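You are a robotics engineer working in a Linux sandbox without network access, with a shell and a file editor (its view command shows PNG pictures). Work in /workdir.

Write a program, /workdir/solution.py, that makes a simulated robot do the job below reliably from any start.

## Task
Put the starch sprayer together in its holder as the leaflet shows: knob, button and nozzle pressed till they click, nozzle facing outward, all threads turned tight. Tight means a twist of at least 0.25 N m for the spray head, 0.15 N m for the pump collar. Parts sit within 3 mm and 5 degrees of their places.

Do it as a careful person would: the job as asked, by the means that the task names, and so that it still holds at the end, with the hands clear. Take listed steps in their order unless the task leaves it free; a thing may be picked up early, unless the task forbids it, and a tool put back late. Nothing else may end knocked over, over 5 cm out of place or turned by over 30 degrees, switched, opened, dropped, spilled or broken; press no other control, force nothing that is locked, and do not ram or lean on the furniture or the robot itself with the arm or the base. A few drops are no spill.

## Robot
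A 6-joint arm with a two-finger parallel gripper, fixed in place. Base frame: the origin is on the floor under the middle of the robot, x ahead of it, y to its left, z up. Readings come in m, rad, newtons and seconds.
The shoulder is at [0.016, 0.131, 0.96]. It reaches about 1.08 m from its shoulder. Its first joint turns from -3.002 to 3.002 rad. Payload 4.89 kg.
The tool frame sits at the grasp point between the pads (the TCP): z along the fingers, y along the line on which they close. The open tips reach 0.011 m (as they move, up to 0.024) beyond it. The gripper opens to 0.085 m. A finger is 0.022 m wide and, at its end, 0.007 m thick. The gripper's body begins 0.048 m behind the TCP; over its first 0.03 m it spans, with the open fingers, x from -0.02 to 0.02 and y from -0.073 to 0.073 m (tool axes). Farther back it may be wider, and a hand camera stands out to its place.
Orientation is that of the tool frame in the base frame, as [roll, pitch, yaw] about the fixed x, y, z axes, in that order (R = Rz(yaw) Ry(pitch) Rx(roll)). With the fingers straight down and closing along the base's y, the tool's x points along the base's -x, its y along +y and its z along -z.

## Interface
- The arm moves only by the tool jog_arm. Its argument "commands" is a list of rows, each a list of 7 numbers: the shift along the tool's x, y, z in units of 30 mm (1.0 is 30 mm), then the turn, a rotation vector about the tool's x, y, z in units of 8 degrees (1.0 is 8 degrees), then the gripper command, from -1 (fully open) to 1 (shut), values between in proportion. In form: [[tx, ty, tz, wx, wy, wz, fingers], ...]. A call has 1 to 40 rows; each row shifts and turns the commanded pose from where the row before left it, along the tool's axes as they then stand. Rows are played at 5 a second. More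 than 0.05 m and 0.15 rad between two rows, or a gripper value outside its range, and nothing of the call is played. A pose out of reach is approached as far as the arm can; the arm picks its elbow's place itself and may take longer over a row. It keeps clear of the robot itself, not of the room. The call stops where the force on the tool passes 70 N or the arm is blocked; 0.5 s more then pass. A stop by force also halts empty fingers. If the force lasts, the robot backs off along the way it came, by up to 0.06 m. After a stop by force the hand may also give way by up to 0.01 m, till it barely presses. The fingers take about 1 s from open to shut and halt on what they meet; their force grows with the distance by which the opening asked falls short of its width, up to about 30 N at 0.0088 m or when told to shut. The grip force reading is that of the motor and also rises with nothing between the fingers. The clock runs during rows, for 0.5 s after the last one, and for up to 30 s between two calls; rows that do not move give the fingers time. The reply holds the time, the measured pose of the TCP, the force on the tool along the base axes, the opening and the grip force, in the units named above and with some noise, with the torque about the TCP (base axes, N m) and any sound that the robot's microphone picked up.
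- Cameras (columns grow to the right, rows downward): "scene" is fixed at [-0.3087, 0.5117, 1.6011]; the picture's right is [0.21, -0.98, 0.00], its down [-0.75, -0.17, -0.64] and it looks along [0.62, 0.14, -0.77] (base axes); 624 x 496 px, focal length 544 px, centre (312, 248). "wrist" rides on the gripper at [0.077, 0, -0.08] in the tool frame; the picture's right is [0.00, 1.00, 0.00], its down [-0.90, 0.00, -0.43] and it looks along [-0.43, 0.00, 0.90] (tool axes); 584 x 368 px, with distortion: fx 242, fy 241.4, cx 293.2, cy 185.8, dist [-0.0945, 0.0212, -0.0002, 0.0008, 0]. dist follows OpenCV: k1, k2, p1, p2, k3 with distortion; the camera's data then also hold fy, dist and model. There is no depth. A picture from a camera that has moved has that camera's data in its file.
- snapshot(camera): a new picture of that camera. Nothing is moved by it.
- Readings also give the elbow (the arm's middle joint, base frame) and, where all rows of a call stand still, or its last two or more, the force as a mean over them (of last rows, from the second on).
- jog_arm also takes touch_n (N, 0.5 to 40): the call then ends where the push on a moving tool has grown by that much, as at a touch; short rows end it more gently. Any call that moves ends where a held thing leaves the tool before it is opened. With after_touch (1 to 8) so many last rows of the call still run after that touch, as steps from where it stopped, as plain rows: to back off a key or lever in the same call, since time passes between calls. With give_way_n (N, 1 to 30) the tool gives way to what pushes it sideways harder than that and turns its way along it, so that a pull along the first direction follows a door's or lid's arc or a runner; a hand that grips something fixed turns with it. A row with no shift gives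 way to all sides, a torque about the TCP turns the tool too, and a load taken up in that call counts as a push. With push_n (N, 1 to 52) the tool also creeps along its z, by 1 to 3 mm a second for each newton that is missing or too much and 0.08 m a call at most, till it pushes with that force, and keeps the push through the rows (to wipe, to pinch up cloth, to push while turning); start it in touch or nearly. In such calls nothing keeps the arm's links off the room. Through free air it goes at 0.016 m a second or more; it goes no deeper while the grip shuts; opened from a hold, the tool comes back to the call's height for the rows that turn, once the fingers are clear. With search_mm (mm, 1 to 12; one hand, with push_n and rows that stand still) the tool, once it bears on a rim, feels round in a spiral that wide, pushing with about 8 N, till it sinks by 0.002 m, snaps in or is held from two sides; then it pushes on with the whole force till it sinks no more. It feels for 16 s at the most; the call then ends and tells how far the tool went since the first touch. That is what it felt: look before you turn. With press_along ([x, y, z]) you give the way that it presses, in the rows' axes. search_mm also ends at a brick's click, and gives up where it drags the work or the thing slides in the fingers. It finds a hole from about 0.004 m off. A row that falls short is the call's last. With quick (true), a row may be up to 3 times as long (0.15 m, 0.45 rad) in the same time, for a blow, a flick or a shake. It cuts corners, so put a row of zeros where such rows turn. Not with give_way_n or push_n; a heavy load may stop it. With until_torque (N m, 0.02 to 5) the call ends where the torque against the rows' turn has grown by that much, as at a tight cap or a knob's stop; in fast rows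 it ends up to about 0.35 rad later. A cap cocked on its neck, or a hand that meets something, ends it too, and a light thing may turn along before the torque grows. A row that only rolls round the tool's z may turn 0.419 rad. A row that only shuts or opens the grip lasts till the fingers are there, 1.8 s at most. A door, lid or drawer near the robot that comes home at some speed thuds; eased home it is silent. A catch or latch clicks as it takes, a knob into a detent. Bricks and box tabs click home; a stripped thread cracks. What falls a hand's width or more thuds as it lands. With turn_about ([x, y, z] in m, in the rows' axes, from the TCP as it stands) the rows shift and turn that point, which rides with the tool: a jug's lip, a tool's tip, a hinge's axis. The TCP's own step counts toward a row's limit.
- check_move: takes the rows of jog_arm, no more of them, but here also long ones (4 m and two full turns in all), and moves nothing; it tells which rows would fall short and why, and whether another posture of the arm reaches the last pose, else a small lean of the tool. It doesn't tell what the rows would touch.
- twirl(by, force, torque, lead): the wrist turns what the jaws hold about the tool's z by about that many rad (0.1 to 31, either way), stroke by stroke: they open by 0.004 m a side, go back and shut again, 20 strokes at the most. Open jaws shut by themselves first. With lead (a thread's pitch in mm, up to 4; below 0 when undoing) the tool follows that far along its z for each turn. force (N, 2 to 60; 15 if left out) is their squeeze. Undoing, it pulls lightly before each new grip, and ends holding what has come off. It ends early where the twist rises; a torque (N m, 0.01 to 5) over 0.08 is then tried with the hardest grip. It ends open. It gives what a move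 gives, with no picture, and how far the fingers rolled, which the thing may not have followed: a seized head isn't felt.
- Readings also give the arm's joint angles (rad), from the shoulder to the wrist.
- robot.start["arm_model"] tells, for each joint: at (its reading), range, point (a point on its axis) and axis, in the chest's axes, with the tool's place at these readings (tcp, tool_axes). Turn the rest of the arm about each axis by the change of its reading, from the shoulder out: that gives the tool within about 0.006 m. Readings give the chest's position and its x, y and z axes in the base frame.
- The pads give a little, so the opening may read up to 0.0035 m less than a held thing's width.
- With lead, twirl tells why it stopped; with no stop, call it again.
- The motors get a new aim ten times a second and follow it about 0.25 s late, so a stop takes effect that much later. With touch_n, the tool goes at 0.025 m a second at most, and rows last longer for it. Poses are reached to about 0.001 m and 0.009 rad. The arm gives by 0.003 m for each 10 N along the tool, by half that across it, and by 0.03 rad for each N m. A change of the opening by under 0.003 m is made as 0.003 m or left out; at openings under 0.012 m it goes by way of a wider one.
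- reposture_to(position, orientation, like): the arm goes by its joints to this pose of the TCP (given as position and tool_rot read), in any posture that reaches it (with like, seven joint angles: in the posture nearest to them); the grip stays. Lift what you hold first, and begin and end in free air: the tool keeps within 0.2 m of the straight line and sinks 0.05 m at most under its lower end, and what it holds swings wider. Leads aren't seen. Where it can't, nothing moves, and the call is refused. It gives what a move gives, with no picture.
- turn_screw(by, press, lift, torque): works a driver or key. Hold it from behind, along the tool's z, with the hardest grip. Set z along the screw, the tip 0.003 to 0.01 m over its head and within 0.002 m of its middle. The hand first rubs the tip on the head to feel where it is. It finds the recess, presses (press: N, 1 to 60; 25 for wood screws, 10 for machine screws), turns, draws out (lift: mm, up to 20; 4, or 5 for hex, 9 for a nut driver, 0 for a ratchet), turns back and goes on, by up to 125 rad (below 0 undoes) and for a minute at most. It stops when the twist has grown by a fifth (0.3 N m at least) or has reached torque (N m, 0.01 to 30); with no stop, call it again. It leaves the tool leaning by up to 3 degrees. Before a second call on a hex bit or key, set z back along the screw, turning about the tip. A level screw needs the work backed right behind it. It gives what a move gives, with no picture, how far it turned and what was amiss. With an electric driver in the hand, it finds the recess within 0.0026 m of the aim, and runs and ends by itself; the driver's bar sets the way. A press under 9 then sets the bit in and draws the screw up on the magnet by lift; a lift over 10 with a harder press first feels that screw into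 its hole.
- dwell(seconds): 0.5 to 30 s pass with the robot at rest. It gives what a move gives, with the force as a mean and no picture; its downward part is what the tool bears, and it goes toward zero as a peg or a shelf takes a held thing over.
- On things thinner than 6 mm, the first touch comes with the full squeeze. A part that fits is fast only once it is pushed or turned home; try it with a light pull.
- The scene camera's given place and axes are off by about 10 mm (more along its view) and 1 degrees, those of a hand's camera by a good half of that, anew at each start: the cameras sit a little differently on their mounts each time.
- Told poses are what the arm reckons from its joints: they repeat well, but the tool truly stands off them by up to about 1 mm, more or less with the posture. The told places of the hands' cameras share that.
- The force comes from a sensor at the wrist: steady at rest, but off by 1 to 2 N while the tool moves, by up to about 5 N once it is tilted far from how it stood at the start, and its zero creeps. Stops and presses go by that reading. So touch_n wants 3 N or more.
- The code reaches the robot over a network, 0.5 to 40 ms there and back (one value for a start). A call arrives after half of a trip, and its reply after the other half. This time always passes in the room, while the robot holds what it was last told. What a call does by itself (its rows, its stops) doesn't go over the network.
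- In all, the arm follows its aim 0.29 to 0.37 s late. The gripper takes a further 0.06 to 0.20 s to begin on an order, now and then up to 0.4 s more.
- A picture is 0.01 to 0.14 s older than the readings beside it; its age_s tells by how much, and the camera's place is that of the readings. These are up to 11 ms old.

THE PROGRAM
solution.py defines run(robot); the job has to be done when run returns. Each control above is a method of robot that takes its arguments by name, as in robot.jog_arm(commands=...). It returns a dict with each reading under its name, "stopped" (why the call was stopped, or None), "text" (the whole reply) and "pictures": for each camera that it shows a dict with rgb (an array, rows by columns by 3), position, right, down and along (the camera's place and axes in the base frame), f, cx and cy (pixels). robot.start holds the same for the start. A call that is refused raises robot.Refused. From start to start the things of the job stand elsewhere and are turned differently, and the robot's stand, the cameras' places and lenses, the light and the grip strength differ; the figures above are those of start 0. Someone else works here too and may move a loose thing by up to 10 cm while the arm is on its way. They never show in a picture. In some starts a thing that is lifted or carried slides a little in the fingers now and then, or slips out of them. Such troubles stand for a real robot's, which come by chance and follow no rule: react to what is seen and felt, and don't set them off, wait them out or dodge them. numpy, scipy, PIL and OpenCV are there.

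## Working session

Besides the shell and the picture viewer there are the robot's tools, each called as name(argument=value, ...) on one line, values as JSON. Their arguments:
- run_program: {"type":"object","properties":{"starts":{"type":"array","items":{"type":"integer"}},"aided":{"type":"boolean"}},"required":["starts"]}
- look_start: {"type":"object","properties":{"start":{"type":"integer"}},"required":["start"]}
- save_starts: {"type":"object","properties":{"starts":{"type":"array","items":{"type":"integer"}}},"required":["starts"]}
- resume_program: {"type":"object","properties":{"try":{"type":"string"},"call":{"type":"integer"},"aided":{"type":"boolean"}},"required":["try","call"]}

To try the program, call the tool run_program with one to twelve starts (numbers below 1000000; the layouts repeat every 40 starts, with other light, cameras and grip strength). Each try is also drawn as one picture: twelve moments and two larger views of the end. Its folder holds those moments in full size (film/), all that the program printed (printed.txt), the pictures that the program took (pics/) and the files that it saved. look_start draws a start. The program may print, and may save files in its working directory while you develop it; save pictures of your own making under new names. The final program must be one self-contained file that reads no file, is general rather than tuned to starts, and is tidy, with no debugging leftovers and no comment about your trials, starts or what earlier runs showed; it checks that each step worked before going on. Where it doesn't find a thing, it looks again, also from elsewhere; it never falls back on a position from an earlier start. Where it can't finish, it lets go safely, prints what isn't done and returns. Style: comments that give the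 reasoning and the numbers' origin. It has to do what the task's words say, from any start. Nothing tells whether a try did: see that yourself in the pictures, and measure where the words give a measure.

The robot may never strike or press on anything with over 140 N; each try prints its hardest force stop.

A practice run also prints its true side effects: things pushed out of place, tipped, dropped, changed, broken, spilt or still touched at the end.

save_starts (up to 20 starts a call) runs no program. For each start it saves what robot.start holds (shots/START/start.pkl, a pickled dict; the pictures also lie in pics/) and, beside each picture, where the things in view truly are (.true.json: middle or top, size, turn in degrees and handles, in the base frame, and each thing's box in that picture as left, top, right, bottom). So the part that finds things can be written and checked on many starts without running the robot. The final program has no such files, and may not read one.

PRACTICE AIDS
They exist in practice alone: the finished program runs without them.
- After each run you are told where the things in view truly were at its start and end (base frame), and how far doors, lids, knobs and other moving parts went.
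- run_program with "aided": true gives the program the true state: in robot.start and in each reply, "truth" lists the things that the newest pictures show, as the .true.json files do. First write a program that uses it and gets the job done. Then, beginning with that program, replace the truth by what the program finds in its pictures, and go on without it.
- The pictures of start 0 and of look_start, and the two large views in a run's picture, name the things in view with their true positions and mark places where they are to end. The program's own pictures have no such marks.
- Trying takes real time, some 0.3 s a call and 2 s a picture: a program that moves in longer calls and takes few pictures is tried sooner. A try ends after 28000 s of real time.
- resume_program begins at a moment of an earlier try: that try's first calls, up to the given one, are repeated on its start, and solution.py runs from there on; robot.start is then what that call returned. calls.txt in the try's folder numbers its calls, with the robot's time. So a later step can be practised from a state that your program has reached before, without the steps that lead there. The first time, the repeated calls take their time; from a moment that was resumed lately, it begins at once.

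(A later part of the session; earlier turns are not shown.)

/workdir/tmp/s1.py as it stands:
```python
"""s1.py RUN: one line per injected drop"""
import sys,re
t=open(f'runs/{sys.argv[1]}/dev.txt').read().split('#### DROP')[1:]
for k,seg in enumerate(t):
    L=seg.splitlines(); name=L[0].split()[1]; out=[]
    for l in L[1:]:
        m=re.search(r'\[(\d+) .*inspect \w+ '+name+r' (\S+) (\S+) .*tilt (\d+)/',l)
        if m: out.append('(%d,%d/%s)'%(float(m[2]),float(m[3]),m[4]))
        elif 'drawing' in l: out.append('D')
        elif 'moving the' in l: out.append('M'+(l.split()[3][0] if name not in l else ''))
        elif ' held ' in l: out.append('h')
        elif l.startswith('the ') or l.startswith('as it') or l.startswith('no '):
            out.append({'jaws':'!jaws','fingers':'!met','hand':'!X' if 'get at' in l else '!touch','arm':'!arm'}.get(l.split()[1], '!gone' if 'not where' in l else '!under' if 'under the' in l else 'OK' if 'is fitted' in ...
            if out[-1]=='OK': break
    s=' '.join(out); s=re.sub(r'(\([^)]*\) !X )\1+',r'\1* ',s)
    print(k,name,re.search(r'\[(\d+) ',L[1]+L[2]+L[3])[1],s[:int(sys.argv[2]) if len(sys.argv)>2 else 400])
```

run_program(starts=[735,729,738,641,646,653], aided=true)

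```text
start 735: the program ran to its end; ended at 1150 s after 615 calls; force stops 0; side effects: sp knob on the floor; picture: runs/047_start735/film.png
truly, at the start (base frame, m): dip tube middle [0.093, 0.532, 0.791], turned 170.0 degrees; sealing ring middle [0.255, 0.575, 0.756], turned 0.0 degrees; pump barrel middle [-0.007, 0.49, 0.785], turned -76.0 degrees; pump plunger middle [-0.005, 0.78, 0.8], turned 0.0 degrees; spray head middle [0.28, 0.732, 0.765], turned -41.0 degrees; pump collar middle [0.266, 0.467, 0.749], turned -42.0 degrees; pump knob middle [0.323, 0.63, 0.75], turned -8.0 degrees; thumb button middle [0.052, 0.604, 0.749], turned -8.0 degrees; spray nozzle middle [0.11, 0.784, 0.75], turned -18.0 degrees; brown lead middle [-0.23, 0.653, 0.743]; yellow lead middle [-0.355, 0.654, 0.743]; brown plug middle [-0.196, 0.726, 0.746], turned 0.0 degrees; blue plug middle [-0.13, 0.726, 0.746], turned 0.0 degrees; brown plug middle [-0.264, 0.726, 0.746], turned 0.0 degrees
truly, at the end (base frame, m): pump plunger middle [0.145, 0.661, 0.864], turned -9.0 degrees; spray head middle [0.14, 0.66, 0.867], turned 0.0 degrees; pump collar middle [0.145, 0.66, 0.889], turned -37.0 degrees; thumb button middle [0.025, 0.569, 0.749], turned -71.0 degrees; spray nozzle middle [0.11, 0.784, 0.75], turned -18.0 degrees; starch bottle middle [0.145, 0.66, 0.803], turned 1.0 degrees; leaflet middle [0.135, 0.944, 0.873], turned -5.0 degrees; blue plug middle [-0.13, 0.726, 0.746], turned 0.0 degrees; brown plug middle [-0.196, 0.726, 0.746], turned 0.0 degrees; brown lead middle [-0.23, 0.653, 0.743]
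left [0, 4, 3]

start 729: the program ran to its end; ended at 2738 s after 1125 calls; force stops 0; side effects: none; picture: runs/047_start729/film.png
truly, at the start (base frame, m): dip tube middle [0.049, 0.857, 0.791], turned -177.0 degrees; sealing ring middle [0.355, 0.625, 0.756], turned 0.0 degrees; pump barrel middle [0.273, 0.836, 0.785], turned -53.0 degrees; pump plunger middle [0.095, 0.83, 0.8], turned 0.0 degrees; spray head middle [0.39, 0.767, 0.765], turned -7.0 degrees; pump collar middle [0.187, 0.816, 0.749], turned -1.0 degrees; pump knob middle [0.309, 0.52, 0.75], turned 72.0 degrees; thumb button middle [0.195, 0.886, 0.749], turned -37.0 degrees; spray nozzle middle [0.144, 0.604, 0.75], turned 128.0 degrees
truly, at the end (base frame, m): pump plunger middle [0.245, 0.711, 0.864], turned -17.0 degrees; spray head middle [0.239, 0.711, 0.867], turned 1.0 degrees; pump collar middle [0.245, 0.711, 0.889], turned -31.0 degrees; pump knob middle [0.143, 0.745, 0.75], turned 81.0 degrees; thumb button middle [0.195, 0.886, 0.749], turned -37.0 degrees; spray nozzle middle [0.143, 0.605, 0.75], turned 128.0 degrees; starch bottle middle [0.245, 0.711, 0.803], turned 0.0 degrees; blue plug middle [-0.03, 0.776, 0.746], turned 0.0 degrees; leaflet middle [0.265, 1.029, 0.873], turned 0.0 degrees; brown plug middle [-0.096, 0.776, 0.746], turned 0.0 degrees; brown lead middle [-0.13, 0.703, 0.743]
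left [1, 4, 3]

start 738: the program ran to its end; ended at 4411 s after 2094 calls; force stops 0; side effects: none; picture: runs/047_start738/film.png
truly, at the start (base frame, m): dip tube middle [0.757, 0.382, 0.791], turned 69.0 degrees; sealing ring middle [0.732, 0.088, 0.756], turned -43.0 degrees; pump barrel middle [0.652, 0.492, 0.785], turned 3.0 degrees; pump plunger middle [0.689, 0.414, 0.8], turned -45.0 degrees; spray head middle [0.863, 0.248, 0.765], turned -31.0 degrees; pump collar middle [0.904, 0.119, 0.749], turned -1.0 degrees; pump knob middle [0.594, 0.15, 0.75], turned -175.0 degrees; thumb button middle [0.523, 0.238, 0.749], turned 168.0 degrees; spray nozzle middle [0.717, 0.332, 0.75], turned -154.0 degrees
truly, at the end (base frame, m): spray head middle [0.706, 0.227, 0.867], turned -46.0 degrees; pump collar middle [0.71, 0.223, 0.889], turned -3.0 degrees; pump knob middle [0.71, 0.222, 0.919], turned -79.0 degrees; thumb button middle [0.675, 0.259, 0.87], turned 21.0 degrees; spray nozzle middle [0.638, 0.304, 0.748], turned 72.0 degrees; starch bottle middle [0.71, 0.223, 0.803], turned -46.0 degrees; blue plug middle [0.563, 0.464, 0.746], turned -45.0 degrees; leaflet middle [0.913, 0.46, 0.873], turned -47.0 degrees; brown plug middle [0.516, 0.511, 0.746], turned -45.0 degrees; brown lead middle [0.44, 0.483, 0.743]
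left [0, 0, 2]

start 641: the program ran to its end; ended at 2579 s after 1193 calls; force stops 0; side effects: none; picture: runs/047_start641/film.png
truly, at the start (base frame, m): dip tube middle [0.22, 0.853, 0.791], turned 45.0 degrees; sealing ring middle [0.405, 0.625, 0.756], turned 0.0 degrees; pump barrel middle [0.257, 0.583, 0.785], turned -96.0 degrees; pump plunger middle [0.145, 0.83, 0.8], turned 0.0 degrees; spray head middle [0.42, 0.835, 0.765], turned 171.0 degrees; pump collar middle [0.308, 0.852, 0.749], turned 180.0 degrees; pump knob middle [0.335, 0.596, 0.75], turned -44.0 degrees; thumb button middle [0.44, 0.54, 0.749], turned -156.0 degrees; spray nozzle middle [0.182, 0.564, 0.75], turned -82.0 degrees; starch bottle middle [0.295, 0.71, 0.803], turned 0.0 degrees
truly, at the end (base frame, m): pump plunger middle [0.295, 0.71, 0.864], turned -11.0 degrees; spray head middle [0.29, 0.71, 0.867], turned 2.0 degrees; pump collar middle [0.295, 0.71, 0.889], turned 170.0 degrees; pump knob middle [0.21, 0.738, 0.758], turned -171.0 degrees; thumb button middle [0.44, 0.54, 0.749], turned -156.0 degrees; spray nozzle middle [0.182, 0.564, 0.75], turned -82.0 degrees; starch bottle middle [0.295, 0.71, 0.803], turned 2.0 degrees; blue plug middle [0.02, 0.776, 0.746], turned 0.0 degrees; leaflet middle [0.315, 1.029, 0.873], turned 0.0 degrees; brown plug middle [-0.046, 0.776, 0.746], turned 0.0 degrees; brown lead middle [-0.08, 0.703, 0.743]
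left [0, 4, 3]

start 646: the program ran to its end; ended at 3042 s after 1301 calls; force stops 0; side effects: none; picture: runs/047_start646/film.png
truly, at the start (base frame, m): dip tube middle [0.391, 0.3, 0.791], turned -102.0 degrees; sealing ring middle [0.66, 0.161, 0.756], turned -44.0 degrees; pump barrel middle [0.435, 0.467, 0.785], turned -7.0 degrees; pump plunger middle [0.619, 0.484, 0.8], turned -45.0 degrees; spray head middle [0.801, 0.298, 0.765], turned 104.0 degrees; pump collar middle [0.583, 0.094, 0.749], turned 0.0 degrees; pump knob middle [0.739, 0.199, 0.75], turned 31.0 degrees; thumb button middle [0.556, 0.231, 0.749], turned -64.0 degrees; spray nozzle middle [0.778, 0.159, 0.75], turned -166.0 degrees; brown lead middle [0.37, 0.554, 0.743]; yellow lead middle [0.282, 0.643, 0.743]; brown plug middle [0.397, 0.629, 0.746], turned -45.0 degrees; yellow plug middle [0.357, 0.669, 0.746], turned -45.0 degrees; brown plug middle [0.445, 0.581, 0.746], turned -45.0 degrees; yellow plug middle [0.309, 0.718, 0.746], turned -45.0 degrees; blue plug middle [0.492, 0.534, 0.746], turned -45.0 degrees
truly, at the end (base frame, m): spray head middle [0.636, 0.297, 0.867], turned -43.0 degrees; pump collar middle [0.64, 0.293, 0.889], turned 3.0 degrees; pump knob middle [0.64, 0.293, 0.919], turned 53.0 degrees; spray nozzle middle [0.778, 0.159, 0.75], turned -166.0 degrees; starch bottle middle [0.64, 0.293, 0.803], turned -44.0 degrees; blue plug middle [0.492, 0.534, 0.746], turned -45.0 degrees; leaflet middle [0.84, 0.524, 0.873], turned -46.0 degrees; brown plug middle [0.445, 0.581, 0.746], turned -45.0 degrees; brown lead middle [0.37, 0.554, 0.743]
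left [0, 0, 3]

start 653: the program ran to its end; ended at 4039 s after 1979 calls; force stops 0; side effects: none; picture: runs/047_start653/film.png
truly, at the start (base frame, m): dip tube middle [0.443, 0.425, 0.791], turned -127.0 degrees; sealing ring middle [0.702, 0.196, 0.756], turned -46.0 degrees; pump barrel middle [0.58, 0.513, 0.785], turned 3.0 degrees; pump plunger middle [0.654, 0.52, 0.8], turned -45.0 degrees; spray head middle [0.72, 0.408, 0.765], turned 135.0 degrees; pump collar middle [0.86, 0.304, 0.749], turned -16.0 degrees; pump knob middle [0.569, 0.152, 0.75], turned 120.0 degrees; thumb button middle [0.772, 0.197, 0.749], turned -126.0 degrees; spray nozzle middle [0.569, 0.255, 0.75], turned 155.0 degrees; starch bottle middle [0.675, 0.329, 0.803], turned -45.0 degrees
truly, at the end (base frame, m): spray head middle [0.671, 0.334, 0.867], turned -45.0 degrees; pump collar middle [0.675, 0.33, 0.889], turned -27.0 degrees; pump knob middle [0.675, 0.329, 0.919], turned -41.0 degrees; thumb button middle [0.64, 0.365, 0.87], turned 172.0 degrees; spray nozzle middle [0.717, 0.288, 0.883], turned -44.0 degrees; starch bottle middle [0.675, 0.33, 0.803], turned -45.0 degrees; leaflet middle [0.886, 0.509, 0.873], turned -46.0 degrees; blue plug middle [0.527, 0.57, 0.746], turned -45.0 degrees; brown plug middle [0.481, 0.616, 0.746], turned -45.0 degrees; brown lead middle [0.405, 0.589, 0.743]
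left [0, 0, 0]
```

```bash
cd /workdir; for s in 735 729 738 641 646 653; do echo == $s; python tmp/s1.py 047_start$s 700; done
```

```text
== 735
0 knob 430 (-88,-45/0) h
1 knob 481 !gone !the pump knob is nowhe !the pump knob is nowhe !the pump knob could no
== 729
0 knob 386 (-96,6/0) D (-98,19/0) D (-98,-4/178) D (-99,6/0) D (-100,16/178) D (-100,35/0) D (-102,14/0) D (-102,27/178) D (-102,7/0) D (-101,18/0) D (-102,37/178) D (-102,13/0) D (-103,26/0) D (-102,2/0) D (-102,12/0) D (-102,25/178) D (-102,1/0) D (-103,12/0) D (-102,26/0) D (-102,3/0) D (-102,14/178) D (-102,27/178) D (-102,8/0) D (-102,17/178) D !the pump knob could no
== 738
0 knob 401 (-80,-46/0) h
1 knob 453 (-98,-41/0) D (-114,-88/0) h (0,0/1) OK
2 button 582 (-81,0/94) D (-99,-32/49) D (-97,-42/93) D (-110,-83/93) M h (26,-235/94) h
3 button 765 (-78,34/178) M h (20,-229/177) M h (23,-240/93) h
4 button 889 (-98,-42/93) D (-98,-44/94) D (-100,-45/95) D (-101,-56/94) D (-106,-60/95) D (-121,-106/93) M h (12,-234/93) h
5 button 1112 (-102,-48/177) M h (20,-230/179) M h (22,-220/94) h (-49,-2/2) (-49,-1/3) OK
6 nozzle 1319 (-89,6/90) D (-103,15/91) D (-105,4/91) D (-111,-6/90) D (-112,1/92) D (-112,8/91) D (-114,0/90) D (-115,-1/91) D (-115,2/92) D (-114,-5/89) D (-115,-1/91) D (-115,3/91) D (-115,-4/91) D (-115,0/91) D (-115,3/92) D (-115,-4/89) D (-115,-2/92) D (-114,2/92) D (-113,0/92) D (-114,-1/91) D (-114,0/90) D (-115,0/92) D (-114,-1/92) D (-114,2/92) D !the spray nozzle could
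== 641
0 knob 392 (-80,87/90) h
1 knob 445 !gone (-91,14/90) D (-90,24/90) D (-92,28/90) D (-89,36/90) D (-93,41/89) D (-86,29/84) D (-88,32/89) D (-89,38/90) D (-86,27/90) D (-102,31/90) D (-97,29/89) D (-92,16/86) D (-90,16/91) D (-86,28/89) D (-88,36/90) D (-87,40/90) D (-87,41/89) D (-96,40/89) D (-87,40/89) D (-88,44/89) D (-88,43/88) D (-89,44/90) D (-83,23/90) D !the pump knob could no
== 646
0 knob 391 (-78,-47/177) M h !as it sits in the hand M h (-89,-255/90) h
1 knob 539 (-95,-26/90) h h (0,0/3) OK
2 button 643 (-77,-64/179) M h (35,-229/178) M h (10,-233/93) h
3 button 769 (-82,3/177) D (-84,13/177) D (-70,62/50) h
4 button 884 (-88,11/177) D (-89,22/177) D (-76,74/177) M h (6,-229/89) h
5 button 1039 (-178,-35/52) !X * (-178,-35/53) !X (-178,-35/52) !X * (-178,-34/50) !X * (-179,-35/52) !X (-178,-35/51) !X (-178,-35/50) !X (-178,-35/53) !X (-178,-35/51) !X (-178,-34/50) !X (-178,-35/50) !X (-178,-34/49) !X (-178,-35/50) !X (-178,-34/54) !X (-178,-34/52) !X (-179,-35/52) !X (-178,-34/50) !X (-178,-34/53) !X (-178,-35/51) !X (-178,-35/53) !X (-178,-35/52) !X !the thumb button could
== 653
0 knob 389 (-77,-66/176) M h (-18,-268/90) h
1 knob 477 (-99,13/156) D (-94,27/129) M h (-92,-244/89) h (0,-1/2) OK
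2 button 641 (-82,21/165) M !jaws (-80,20/2) D (-80,28/9) D (-80,29/13) D (-78,27/91) D (-79,42/93) D (-78,56/93) M h (-107,-243/92) h
3 button 910 (-87,10/177) D (-88,20/177) D (-86,74/178) M h (6,-257/92) h
4 button 1080 (-112,39/91) D (-91,51/157) D (-105,58/91) M h (-106,-245/93) h
5 button 1228 (-62,-15/0) D (-70,16/91) D (-69,16/77) D (-65,53/176) M h (-101,-250/0) h (-49,-1/2) OK
6 nozzle 1457 (-89,12/90) D (-90,21/91) D (-91,28/90) M h (9,-229/90) M h (24,-231/0) h
7 nozzle 1649 (-84,-33/91) D (-97,11/89) D (-97,17/90) D (-97,23/89) D (-91,42/91) M h (11,-221/90) h
8 nozzle 1867 (-71,-63/91) M h (13,-238/90) h h (53,1/3) (53,1/1) OK
```

```bash
cd /workdir; python tmp/s2.py 386 760 047_start729 | cut -c1-150; echo; python tmp/s2.py 1319 1700 047_start738 | cut -c1-150;  echo; python tmp/s2.py 445 800 047_start641 | cut -c1-150
```

```text
416 p tilt50 rows 12 d [ 6. 22.] [-96.   6.] 0 -> [-98.  21.] 0 
448 p tilt10 rows 12 d [  1. -24.] [-98.  21.] 0 -> [-98.  -4.] 0 
480 p tilt30 rows 12 d [ 6. 22.] [-98.  -4.] 0 -> [-99.   6.] 0 
513 p tilt50 rows 16 d [ 9. 31.] [-99.   6.] 0 -> [-100.   18.] 0 
545 p tilt40 rows 16 d [ 0. 32.] [-100.   18.] 0 -> [-100.   36.] 0 
574 p tilt10 rows 16 d [ -0. -31.] [-100.   36.] 0 -> [-102.   16.] 0 
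604 p tilt40 rows 12 d [ 6. 22.] [-102.   16.] 0 -> [-102.   29.] 0 
635 p tilt20 rows 12 d [ -1. -24.] [-102.   29.] 0 -> [-102.    8.] 0 
662 p tilt50 rows 16 d [ 9. 31.] [-102.    8.] 0 -> [-102.   20.] 0 
694 p tilt40 rows 12 d [-1. 24.] [-102.   20.] 0 -> [-102.   38.] 0 
723 p tilt10 rows 12 d [  0. -24.] [-102.   38.] 0 -> [-102.   14.] 0 
753 p tilt40 rows 16 d [ 8. 31.] [-102.   14.] 0 -> [-102.   27.] 0 
pump knob p 24 stroke 27 moved median 14, under 5: 1

1348 p tilt30 rows 31 d [-0.  8.] [-91.  17.] 90 -> [-106.   26.] 90 stopped in row 7: the 
1381 p tilt20 rows 12 d [  7. -24.] [-106.   26.] 90 -> [-106.   15.] 90 
1413 p tilt20 rows 12 d [  0. -24.] [-106.   15.] 90 -> [-110.    5.] 90 
1445 p tilt40 rows 12 d [-0. 24.] [-110.    5.] 90 -> [-109.   11.] 90 
1479 p tilt40 rows 16 d [ 0. 32.] [-109.   11.] 90 -> [-108.   18.] 90 
1511 p tilt20 rows 12 d [ -0. -23.] [-108.   18.] 90 -> [-110.    9.] 90 
1544 b tilt30 rows 5 d [ 7. 13.] [-110.    9.] 90 -> [-108.    8.] 90 
1576 p tilt50 rows 12 d [ 1. 23.] [-108.    8.] 90 -> [-108.   12.] 90 
1607 p tilt20 rows 12 d [  1. -24.] [-108.   12.] 90 -> [-109.    4.] 90 
1639 p tilt50 rows 16 d [-0. 31.] [-109.    4.] 90 -> [-109.    8.] 90 
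1671 p tilt40 rows 12 d [-0. 24.] [-109.    8.] 90 -> [-110.   12.] 90 
pump knob p 1 stroke 62 moved median 46, under 5: 0
thumb button p 8 stroke 28 moved median 14, under 5: 3
spray nozzle p 18 stroke 25 moved median 6, under 5: 8
spray nozzle b 6 stroke 19 moved median -0, under 5: 6

523 p tilt30 rows 16 d [ 1. 32.] [-84.   7.] 90 -> [-86.  15.] 90 
555 p tilt40 rows 12 d [-0. 25.] [-86.  15.] 90 -> [-89.  18.] 90 
585 p tilt50 rows 12 d [ 5. 22.] [-89.  18.] 90 -> [-89.  27.] 90 
616 p tilt50 rows 12 d [ 6. 23.] [-89.  27.] 90 -> [-90.  32.] 90 
649 p tilt20 rows 31 d [ 1. 23.] [-90.  32.] 90 -> [-90.  38.] 90 stopped in row 14: the
678 p tilt10 rows 16 d [  1. -32.] [-90.  38.] 90 -> [-87.  23.] 90 
712 p tilt50 rows 12 d [ 6. 24.] [-87.  23.] 90 -> [-88.  28.] 90 
746 p tilt10 rows 16 d [ -1. -31.] [-88.  28.] 90 -> [-87.  17.] 90 
780 p tilt50 rows 12 d [ 5. 23.] [-87.  17.] 90 -> [-102.   21.] 90 
pump knob p 18 stroke 27 moved median 7, under 5: 7
pump knob b 2 stroke 42 moved median 5, under 5: 1
```

```bash
cd /workdir; cat src/20_*.py; cat src/30_*.py
```

```text
# ---------------------------------------------------------------- what stands on the bench
# Sizes and hues are measured from hand camera pictures, by laying the models' edges over views from several sides.

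TABLE = 740.0  # the bench top over the floor; refined from the pictures

FIXTURE = Shape(
    Box((-58, -58, 0), (58, 58, 6)), Box((-51, -51, 0), (51, 51, 31.5)),  # the holder
    Box((-180, -60, 67.4), (-120, 160, 75)), Box((-180, -60, 0), (-120, 160, 20)),  # the rack's top and base
    Box((-180, -60, 0), (-120, -52, 68)), Box((-180, 152, 0), (-120, 160, 68)),  # and its ends
    Box((80, -115, 0), (140, -55, 4)),  # the ring's stand
    Box((96, -111, 0), (102, -59, 13)), Box((118, -111, 0), (124, -59, 13)),  # and its rails
    Box((-76, -116, 0), (-44, -84, 11.7)))  # a small block
RACK_HOLES = (Bore(-150, 120, 75, 16), Bore(-150, 50, 75, 24), Bore(-150, -25, 75, 33.2))
LANDMARKS = Shape(  # the fixture's cleanest edges
    Box((-51, -51, 31.5), (51, 51, 31.5)), Box((-179.8, -59.9, 67.4), (-120, 159.6, 75)), *RACK_HOLES,
    Box((-76, -116, 11.7), (-44, -84, 11.7)))
BOTTLE = Shape(Box((-35, -35, 6), (35, 35, 88)),
               Lathe([(17, 80), (40, 80), (24, 100), (24, 121), (20.7, 121), (20.7, 112), (17, 112)]))
RIM = Shape(Bore(0, 0, 121, 47.8), Bore(0, 0, 121, 40.8))  # the top of the bottle's neck
SHEET = Shape(Box((-210, 6.4, -1), (210, 306, 0), about("x", 60 * DEG)))  # the leaflet's face, A3 and leaning back
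LEAFLET = Shape(Box((-210, -60, -200), (210, 306, 0), about("x", 60 * DEG)))  # the sheet and the room behind it
ROOM = Shape(Box((-1500, -410, -40), (300, 500, 0)),  # the bench top
             Box((297, -1500, -700), (400, 600, 1500)), Box((-1500, 400, 0), (300, 500, 1500)),  # the walls
             Box((-900, 120, 0), (-255, 225, 58)),  # another job's board, and its chart
             Box((-900, 0, -30), (-240, 400, 0), pose((0, 228, 0), (60 * DEG, 0, 0))))
BOUNDS = Shape(*ROOM.solids[1:], Box((-1500, -900, 0), (300, -400, 200)))  # of where a part may lie, with the edge


@dataclass
class Hold:
    """Where the pads can take a part: across its axis at this height, the tips best reaching `bite` further.
    A part's first hold is for when it stands upright; the others are for when it has fallen."""
    height: float
    width: float
    bite: float = 5
    shift: float = 0  # of the grip's middle from the axis


class Part(Shape):
    """A part in its own axes: the origin under its axis, z up as it is fitted, x along a spout."""

    def __init__(self, name, solids, holds, colour, stands=0):
        super().__init__(*solids)
        self.name, self.holds = name, holds
        self.colour = colour  # "black", "grey", or the middle and the width of its hue in degrees
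        self.stands = stands  # its height on the stand that is made for it
        self.round = len(solids) == 1
        self.flesh = self.filling(40)  # points at which to sample its colour
        self.skin = self.edges(HERE, np.array([0, 1e4, 0]), 5)[0]  # points that must keep clear of other things


SIDEWAYS = about("y", 90 * DEG)  # lays a turned body along x
TUBE = Part("dip tube",
            [Lathe([(0, 0), (11.8, 0), (11.8, 10), (3.7, 10), (3.7, 41.3), (15.6, 46.8), (15.6, 100.6), (20, 100.6),
                    (20, 103), (12.6, 103), (12.6, 50), (0, 50)])],
            [Hold(102, 40), Hold(70, 31.2, 8), Hold(26, 7.4), Hold(5, 23.6)], colour=(135, 20))
# Squeezed across, the ring would go oval, so it is taken by its wall. The flat inner pad bridges its curve.
RING = Part("sealing ring",
            [Lathe([(14.8, 0), (18.5, 0), (20, 1.5), (20, 4.5), (18.5, 6), (14.8, 6), (13.4, 4.5), (13.4, 1.5)])],
            [Hold(4.8, 12.3, 3, shift=14.2)], colour=(9, 6), stands=13)
HEAD = Part("spray head",
            [Lathe([(24.5, 0), (27.8, 0), (27.8, 21.3), (15.9, 30.2), (15.9, 50), (12.9, 50), (12.9, 18), (24.5, 18)]),
             Box((-73.4, -10.9, 16), (-24, 10.9, 25.8)), Box((-72, -9, 4), (-40, 9, 16)),  # the handle
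             Bore(-50, 0, 25.8, 8.2),  # the button's hole
             Lathe([(0, 24), (5.6, 24), (5.6, 50), (0, 50)], pose((0, 0, 20.2)) @ SIDEWAYS),  # the pipe and its peg
             Lathe([(0, 13.5), (7.7, 13.5), (7.7, 30), (3.6, 30), (3.6, 39.5), (0, 39.5)], pose((55, 0, 0)))],
            [Hold(41, 31.8, 8), Hold(11, 55.6, 8)], colour=(219, 15))
BARREL = Part("pump barrel",
              [Lathe([(0, 0), (10.3, 0), (11.2, 1.2), (11.2, 88), (14.9, 88), (14.9, 91), (9.2, 91), (9.2, 6),
                      (0, 6)])],
              [Hold(90, 29.8), Hold(62, 22.4, 8), Hold(38, 22.4, 8), Hold(14, 22.4, 8)], colour="grey")
PLUNGER = Part("pump plunger",
               [Lathe([(0, 0), (8, 0), (8, 10), (4.5, 10), (4.5, 67.3), (7.8, 67.3), (7.8, 69.3), (4.5, 69.3),
                       (4.5, 106.2), (3.5, 108.2), (0, 108.2)])],
               [Hold(101, 8.9, 8), Hold(88, 8.9), Hold(50, 8.9), Hold(28, 8.9), Hold(5, 16)], colour="grey", stands=6)
COLLAR = Part("pump collar",
              [Lathe([(16.1, 0), (19.6, 0), (19.6, 18.3), (4.9, 18.3), (4.9, 15.1), (16.1, 15.1)])],
              [Hold(13, 39.6, 8), Hold(6, 39.6)], colour="black")
KNOB = Part("pump knob",
            [Lathe([(5.1, 0), (14.6, 0), (18.1, 6.3), (18.1, 14.3), (13.9, 21), (0, 21), (0, 10), (5.1, 10)])],
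            [Hold(10.3, 36.2)], colour=(46, 6))
BUTTON = Part("thumb button",
              [Lathe([(0, 0), (2.5, 0), (3.7, 2), (3.7, 8.1), (8.7, 8.1), (8.7, 17.3), (7.5, 18.7), (0, 18.7)])],
              [Hold(15, 17.4), Hold(11.5, 17.4)], colour=(3, 7))
NOZZLE = Part("spray nozzle",
              [Lathe([(4.2, 0), (9.25, 0), (9.25, 18.4), (8, 21), (0, 21), (0, 10), (4.2, 10)]),
               Lathe([(0, 7), (5, 7), (5, 15), (2.9, 19.1), (0, 19.1)], pose((0, 0, 15.3)) @ SIDEWAYS)],
              [Hold(14, 18.5, 8), Hold(3.5, 18.5)], colour=(22, 4))


@dataclass
class Step:
    """A step of the leaflet. Heights are those of the part's foot."""
    part: Part
    onto: Shape
    mouth: tuple  # the middle of the rim or the tip that the part meets first, in the axes of `onto`
    depth: float  # how far under the mouth it ends
    rests: float = 0  # how far over its end it comes to rest by itself
    loose: float = 0  # up to this far over its end it is guided well enough to be let go
    pitch: float = 0  # of its thread, if it has one
    torque: float = 0  # N m to tighten it with
    clicks: bool = False

    @property
    def perches(self):
        """Whether it is tight from its mouth on, so that unpressed it only sits on top and may lean or fall."""
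        return self.rests > self.loose


# The leaflet's order. The torques are 1.6 times the 0.25 and 0.15 N m asked for, since the wrist's reading is noisy.
STEPS = (Step(TUBE, BOTTLE, (0, 0, 121), 110, loose=26),
         Step(RING, BOTTLE, (0, 0, 121), 7, loose=6.5),
         Step(HEAD, BOTTLE, (0, 0, 121), 19, rests=8, loose=8, pitch=4, torque=0.4),
         Step(BARREL, HEAD, (0, 0, 50), 88, loose=26),
         Step(PLUNGER, BARREL, (0, 0, 91), 85, loose=20),
         Step(COLLAR, PLUNGER, (0, 0, 108), 38, rests=6, loose=10, pitch=3, torque=0.24),
         Step(KNOB, PLUNGER, (0, 0, 108), 10, rests=1, loose=3, clicks=True),
         Step(BUTTON, HEAD, (-50, 0, 25.8), 7.8, rests=1, loose=3, clicks=True),
         Step(NOZZLE, HEAD, (55, 0, 39.5), 9.5, rests=10, loose=3, clicks=True))
PARTS = tuple(step.part for step in STEPS)


# ---------------------------------------------------------------- the arm

# Link lengths and joint ranges as robot.start["arm_model"] gives them, without its idle third joint.
SHOULDER = np.array([60.0, 0.0, 960.0])
UPPER, FORE, SIDE, WRIST_SIDE, WRIST, REACH = 425, 392, 134, 127, 100, 242
RANGES = np.array([[-2.967, 2.967], [-1.658, 1.955], [0.035, 2.862], [-1.152, 4.765], [0, np.pi], [-3.054, 3.054]])
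# From the robot's description.
STIFFNESS = 2.0  # N for each mm that a press is ordered beyond the touch: the arm gives 0.3 mm a newton, the joints 0.2
WIDEST = 85.0  # the jaws' full opening
SQUEEZE = 9.0  # asked this much under a thing's width, the jaws give their full force
LENS_AT = np.array([77.0, 0.0, -80.0])  # the hand camera in the tool frame
ROW_SHIFT, ROW_TURN, MOST_ROWS = 30.0, 8 * DEG, 40  # jog_arm's units, and the rows that one call takes
FAST_SHIFT, FAST_TURN = 40.0, 0.13  # a row's length in free air, safely under the 50 mm and 0.15 rad allowed
OUT_OF_REACH = -99.0  # stands for the clearance of a pose that the arm can't take


def solve_joints(T):
    """Joint angles for tool poses in the base frame, in the posture that the arm starts in (elbow up, wrist
    outward). Also tells which poses are well within reach, and gives balls that cover the arm's links."""
    x, z = T[..., :3, 0], T[..., :3, 2]
    hub = T[..., :3, 3] - REACH * z
    out = hub - SHOULDER
    across = SIDE / np.hypot(out[..., 0], out[..., 1])
    base = np.arctan2(out[..., 1], out[..., 0]) - np.arcsin(across.clip(max=1))
    ahead = np.stack([np.cos(base), np.sin(base), base * 0], -1)
    left = np.cross(UP, ahead)
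    neck = unit(np.cross(z, left))
    knuckle = hub - WRIST * neck
    wrist = knuckle - WRIST_SIDE * left
    far, high = dot(wrist - SHOULDER, ahead), wrist[..., 2] - SHOULDER[2]
    bend = np.arccos(np.clip((far ** 2 + high ** 2 - UPPER ** 2 - FORE ** 2) / (2 * UPPER * FORE), -1, 1))
    lift = np.arctan2(far, high) - np.arctan2(FORE * np.sin(bend), UPPER + FORE * np.cos(bend))
    pitch = np.arctan2(-neck[..., 2], dot(neck, ahead))
    joints = np.stack([base, lift, bend, lift + bend - pitch, np.arccos(np.clip(dot(z, left), -1, 1)),
                       np.arctan2(dot(np.cross(x, neck), z), -dot(neck, x))], -1)
    spare = np.array([0.1, 0.1, 0.3, 0.1, 0.35, 0.03])  # more where a straight elbow or wrist would lock the arm
    off_axis = across < 0.7  # a wrist near the first joint's axis would swing that joint about
    fine = off_axis & np.all((joints > RANGES[:, 0] + spare) & (joints < RANGES[:, 1] - spare), -1)
    elbow = SHOULDER + UPPER * (np.sin(lift)[..., None] * ahead + np.cos(lift)[..., None] * UP)
    # The balls' radii are those of the housings, as the scene camera shows them.
    balls = [(wrist - 20 * left, 60), (wrist + 50 * left, 50), (knuckle - 20 * neck, 56), (hub, 52),
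             (hub - 25 * z, 50), (hub + 50 * z, 46), (elbow, 72), (elbow + SIDE * left, 72)]
    balls += [(elbow + share * (wrist - elbow), 55) for share in (0.2, 0.4, 0.6, 0.8)]
    return joints, fine, np.stack([b for b, _ in balls], -2), np.array([r for _, r in balls], float)


def tool_turn(joints):
    """The tool's orientation in the base frame at these joint angles."""
    base, lift, bend, wrist, swing, roll = np.moveaxis(joints, -1, 0)
    return (about("z", base) @ about("y", lift + bend - wrist) @ about("x", np.pi / 2 - swing)
            @ about("y", np.pi) @ about("z", roll))


def tip_reach(opening):
    """How far the fingertips stand beyond the TCP. They swing on 57.5 mm links, from the stated 11 mm to 24 mm."""
    return -33 + np.sqrt(57.5 ** 2 - (opening / 2 - 5.5) ** 2)


def hand_balls(opening):
    """Balls (centres in the tool frame, radii) that cover the gripper at this opening, with its camera and the block
    on its other side, as the scene camera shows them."""
    pad, tip = opening / 2, tip_reach(opening)
    finger = [(x, pad + y, tip, 0) for x in (-11, 0, 11) for y in (0, 7)]
    finger += [(x, pad + 3.7, tip - z, 3.8) for x in (-7.5, 0, 7.5) for z in (3.8, 10, 17, 25, 33)]
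    links = [((pad + 10, tip - 33), (pad + 25.5, tip - 51), (-7.5, 7.5), 6.5, 4),
             ((pad + 25.5, tip - 51), (60, -80), (-6.5, 6.5), 8, 4),
             ((pad + 7.5, tip - 44.5), (13, -77.5), (-14, 0, 14), 6, 4)]
    for start, end, sides, radius, count in links:
        finger += [(x, y, z, radius) for x in sides for y, z in np.linspace(start, end, count)]
    body = [(0, y, -76, 22) for y in (-24, 0, 24)] + [(0, y, z, 39) for y in (-7, 7) for z in (-108, -135)]
    camera = [(81, 0, -92, 25), (66, 0, -112, 15), (52, 0, -128, 15)]
    block = [(x, y, z, 7) for x in (-48, -36) for y in (-12, 0, 12) for z in (-88, -102, -116)] + [(-40, 0, -138, 10)]
    balls = np.vstack([finger, np.multiply(finger, (1, -1, 1, 1)), body, camera, block])
    return balls[:, :3], balls[:, 3]


class Arm:
    """The robot's controls in millimetres and in the bench frame."""

    def __init__(self, robot):
        self.robot = robot
        self.bench = np.eye(4)  # the bench frame's pose in the base frame, once it is found
        self.fingers = -1.0  # the gripper command that every row repeats
        self.clicks = 0  # how many have been heard
        self.note(robot.start)

    def note(self, reply):
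        """Keeps the readings of a reply."""
        self.told = pose(1000 * np.array(reply["position"]), Rotation.from_euler("xyz", reply["tool_rot"]).as_rotvec())
        self.opening = 1000 * reply["opening"]
        self.force = np.array(reply.get("mean force", reply["wrist_force"])) @ self.bench[:3, :3]
        self.stopped = reply["stopped"] or ""
        self.clicks += "snap" in str(reply.get("heard"))

    @property
    def tool(self):
        return inverse(self.bench) @ self.told

    def joints(self, T):
        return solve_joints(self.bench @ T)[0]

    def gap(self, T, opening, things, load=()):
        """Clearance of arm, hand and held points (tool frame) at each tool pose."""
        _, fine, links, link_radii = solve_joints(self.bench @ T)
        centres, radii = hand_balls(opening)
        low = centres[:, 2] > -30  # the fingers come near most things, the rest seldom
        gaps = [clearance(carry(inverse(self.bench), links[fine]), link_radii, things)]
        gaps += [clearance(carry(T[fine], centres[some]), radii[some], things) for some in (low, ~low)]
        if len(load):
            gaps.append(clearance(carry(T[fine], load), 0, things))
        least = np.full(fine.shape, OUT_OF_REACH)
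        least[fine] = np.min(gaps, 0)
        return least

    def between(self, a, b, step, turn):
        """Poses on the straight line from a to b. The tool turns as the joints would, which takes the wrist
        the way round that its range allows."""
        start, end = self.joints(a), self.joints(b)
        turns = tool_turn(np.linspace(start, end, 11))
        count = int(max(length((b - a)[:3, 3]) / step, 10 * angle_between(turns[1:], turns[:-1]).max() / turn)) + 1
        poses = inverse(self.bench) @ tool_turn(np.linspace(start, end, count + 1))
        poses[:, :3, 3] = np.linspace(a[:3, 3], b[:3, 3], count + 1)
        return poses[1:]

    def play(self, poses, **options):
        """Takes the tool through these poses, one row each. True if nothing stopped it."""
        steps = inverse(np.concatenate([self.tool[None], poses[:-1]])) @ poses
        turns = Rotation.from_matrix(steps[:, :3, :3]).as_rotvec()
        rows = np.column_stack([steps[:, :3, 3] / ROW_SHIFT, turns / ROW_TURN, np.full(len(steps), self.fingers)])
        for first in range(0, len(rows), MOST_ROWS):
            self.note(self.robot.jog_arm(commands=rows[first:first + MOST_ROWS].tolist(), **options))
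            if self.stopped:
                return False
        return True

    def line(self, goal, step, **options):
        return self.play(self.between(self.tool, goal, step, FAST_TURN), **options)

    def shift(self, by, step=FAST_SHIFT, rest=0, **options):
        """Moves without turning; `rest` rows at the end give a steady force reading."""
        count = int(np.ceil(length(np.asarray(by, float)) / step - 1e-6))
        share = np.append(np.arange(1, count + 1) / max(count, 1), np.ones(rest))
        return self.play(pose(np.outer(share, by)) @ self.tool, **options)

    def jaws(self, opening):
        self.fingers = float(np.clip(1 - 2 * opening / WIDEST, -1, 1))
        self.note(self.robot.jog_arm(commands=[[0.0] * 6 + [self.fingers]]))

    def feel(self, radius):
        """Bears down lightly and feels round in a spiral till what is held sinks in."""
        self.shift((0, 0, 0), rest=3, push_n=5, search_mm=radius, press_along=(-self.tool[2, :3]).tolist())

    def twirl(self, **options):
        self.note(self.robot.twirl(**options))
        self.fingers = float(np.clip(1 - 2 * self.opening / WIDEST, -1, 1))
```

```bash
cd /workdir; ls -d runs/046* runs/047* | xargs -n1 basename | tr '\n' ' '; python tmp/s2.py 0 0 $(ls -d runs/046* runs/047* | xargs -n1 basename); cat tmp/m4.py; cat dev/off.py | head -70
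```

```text
046_start720 046_start726 046_start729 046_start733 046_start735 046_start738 047_start641 047_start646 047_start653 047_start729 047_start735 047_start738 pump knob p 48 stroke 30 moved median 12, under 5: 8
pump knob b 4 stroke 42 moved median 10, under 5: 1
thumb button p 45 stroke 30 moved median 13, under 5: 9
thumb button b 14 stroke 37 moved median 16, under 5: 4
spray nozzle p 34 stroke 28 moved median 7, under 5: 10
spray nozzle b 47 stroke 34 moved median 0, under 5: 41
import sys; args=sys.argv[1:]; __name__='x'
exec(open('/workdir/tmp/m3.py').read())
name,tip,turn=args[0],int(args[1]),int(args[2]); part=BYNAME[name]
arm,P=setup('044_start735',name)
P={s:t for s,t in P.items() if s not in PARTS or PARTS.index(s)<PARTS.index(part)}
things=list(P.items()); out=[]
for x in (-110,-100,-66):
    row=''
    for y in range(-40,41,20):
        T=lying(part,x,y,turn,tip)
        if clearance(carry(T,part.skin),0,[(FIXTURE,HERE)])<-4: row+='   ##      '; continue
        p=drawing_out(arm,part,T,things,[])
        row+='   XX      ' if p is None else '%s%4.0f/%1.0f'%('pb'[p[2]],np.arctan2(p[1][1],p[1][0])/DEG,lean(p[0]@DOWN)/DEG/10)+':%2.0f '%length(p[1])
        row+=''
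    out.append(row)
print(name,tip,turn,'cpu %.0f'%time.process_time()); print('\n'.join(out))
import resource; print(resource.getrusage(0).ru_maxrss//1024)
"""offline helpers: load the sources and a run's pictures"""
import glob, pickle, json, time, sys, os
for _f in sorted(glob.glob('/workdir/src/*.py')): exec(compile(open(_f).read(), _f, 'exec'))
exec(open('/workdir/dev/spy.py').read())
sys.path.insert(0, '/workdir/dev'); from sheet import sheet
np.set_printoptions(suppress=True, precision=2, linewidth=170)
I4 = np.eye(4)
def load_log(run):
    L = pickle.load(open(f'{run}/log.pkl', 'rb'))
    files = {c: sorted(glob.glob(f'{run}/pics/*_{c}.png'), key=lambda f: int(os.path.basename(f).split('_')[0])) for c in ('wrist', 'scene')}
    for e in L:
        e['pic']['rgb'] = cv2.imread(files[e['cam']].pop(0))[:, :, ::-1].copy()
        e['told'] = pose(1000 * np.array(e['position']), Rotation.from_euler('xyz', e['tool_rot']).as_rotvec())
    return L
def mk_view(e, bench, mount, gain=1.0):
    if e['cam'] == 'scene': return View(e['pic'], inverse(bench) @ camera_pose(e['pic']))
    return View(e['pic'], inverse(bench) @ camera_pose(e['pic']) @ mount, inverse(bench) @ e['told'], 1000 * e['opening'], gain)
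def vec(T): return np.r_[T[:3, 3], Rotation.from_matrix(T[:3, :3]).as_rotvec() / DEG]
def overlay(view, items, things=(), centre=None, half=None, px=500, label='', step=1.5, col=(0, 255, 255)):
    im = np.uint8(view.rgb.clip(0, 255))[:, :, ::-1].copy()
    if centre is None: s = px / view.width; M = np.array([[s, 0, (s-1)/2], [0, s, (s-1)/2]]); size = (px, int(view.height * s))
    else:
        c = view.project(np.array(centre, float)); hp = half * view.matrix[0, 0] / length(centre - view.eye); s = px / (2 * hp)
        M = np.array([[s, 0, px / 2 - s * c[0]], [0, s, px / 2 - s * c[1]]]); size = (px, px)
    im = cv2.warpAffine(im, M, size, flags=cv2.INTER_CUBIC)
    for shape, T in items:
        P, W = shape.edges(T, view.eye, step); P = P[length(W) > 0]; P = P[view.sees(P, [(shape, T)] + [t for t in things if t[0] is not shape])]
        for q in view.project(P) * s + M[:, 2]: cv2.circle(im, (int(q[0] * 16), int(q[1] * 16)), 10, col, -1, cv2.LINE_AA, 4)
    cv2.putText(im, label, (5, 15), 0, 0.5, (0, 255, 0), 1)
    return im

def dimfit(make, x0, data, reaches=(2, 1.5, 1, 1, 0.7, 0.7), slack=2.0, free=None, step=1.5):
    """data: list of [T, views, things]; fits the dimensions x and (by `free` slack) each pose"""
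    x = np.array(x0, float); ch = np.zeros(len(x) + 6 * len(data))
    for reach in reaches:
        S = make(*x); D = [make(*(x + 1e-3 * np.eye(len(x))[k])) for k in range(len(x))]; rows = []
        for i, (T, views, things) in enumerate(data):
            for v in views:
                P, W = S.edges(T, v.eye, step); seen = v.sees(P, [(S, T)] + things) & (length(W) > 0)
                if not seen.any(): continue
                px, n = v.normals(P[seen], W[seen]); off, clear = v.edge_near(px, n, reach)
                push = np.column_stack([dot(v.project(P[seen] + 0.1 * k) - px, n) / 0.1 for k in np.eye(3)])
                J = np.zeros((len(px), len(ch)))
                for k, d in enumerate(D):
                    Q = d.edges(T, v.eye, step)[0]
                    if Q.shape == P.shape: J[:, k] = dot((Q - P)[seen], push) / 1e-3
                J[:, len(x) + 6 * i:len(x) + 6 * i + 6] = pose_slopes(P[seen], push, T); rows.append((J, off, clear))
        st = best_step(rows, reach, np.r_[np.full(len(x), slack), np.tile(free if free is not None else [1e-3] * 6, len(data))], ch); ch += st; x += st[:len(x)]
        for i, d in enumerate(data): s6 = st[len(x) + 6 * i:][:6]; d[0] = d[0] @ pose(s6[:3], s6[3:] * DEG)
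    return x
def calibrated(run):
    """log, mount, bench for an aided run whose first pictures are the survey"""
    L = load_log(run); f = f'{run}/cal.pkl'
    if not os.path.exists(f):
        W = [e for e in L if e['tag'] == 'survey']; mount = calibrate([e['pic'] for e in W]); b = true_bench(L[0])
        T, seat = fit_mount(LANDMARKS, I4, [mk_view(e, b, mount) for e in W], [(BOTTLE, I4)], (3, 2, 1.5, 1, .7, .7))
        pickle.dump((mount @ seat, b @ pose(T[:3, 3], (0, 0, heading(T)))), open(f, 'wb'))
    return (L, *pickle.load(open(f, 'rb')))
def survey_views(run, tag='survey'):
    L, mount, bench = calibrated(run); W = [e for e in L if e['tag'] == tag]
    V = [mk_view(e, bench, mount) for e in W]; g = white_balance(V)
    P = {}
    for e in L[:12]: P.update(true_places(e, bench))
    return [mk_view(e, bench, mount, g) for e in W], P, (L, mount, bench, g)
def lv(e):
    return View(e['pic'], e['camera'], e['tool'], 1000 * e['opening'], e['gain'])
BYNAME = {p.name: p for p in PARTS}
def lplaces(e):
    out = {}
    for k, T in e['places'].items(): out[BYNAME[k] if k in BYNAME else [FIXTURE, BOTTLE, ROOM, LEAFLET][k]] = T
```

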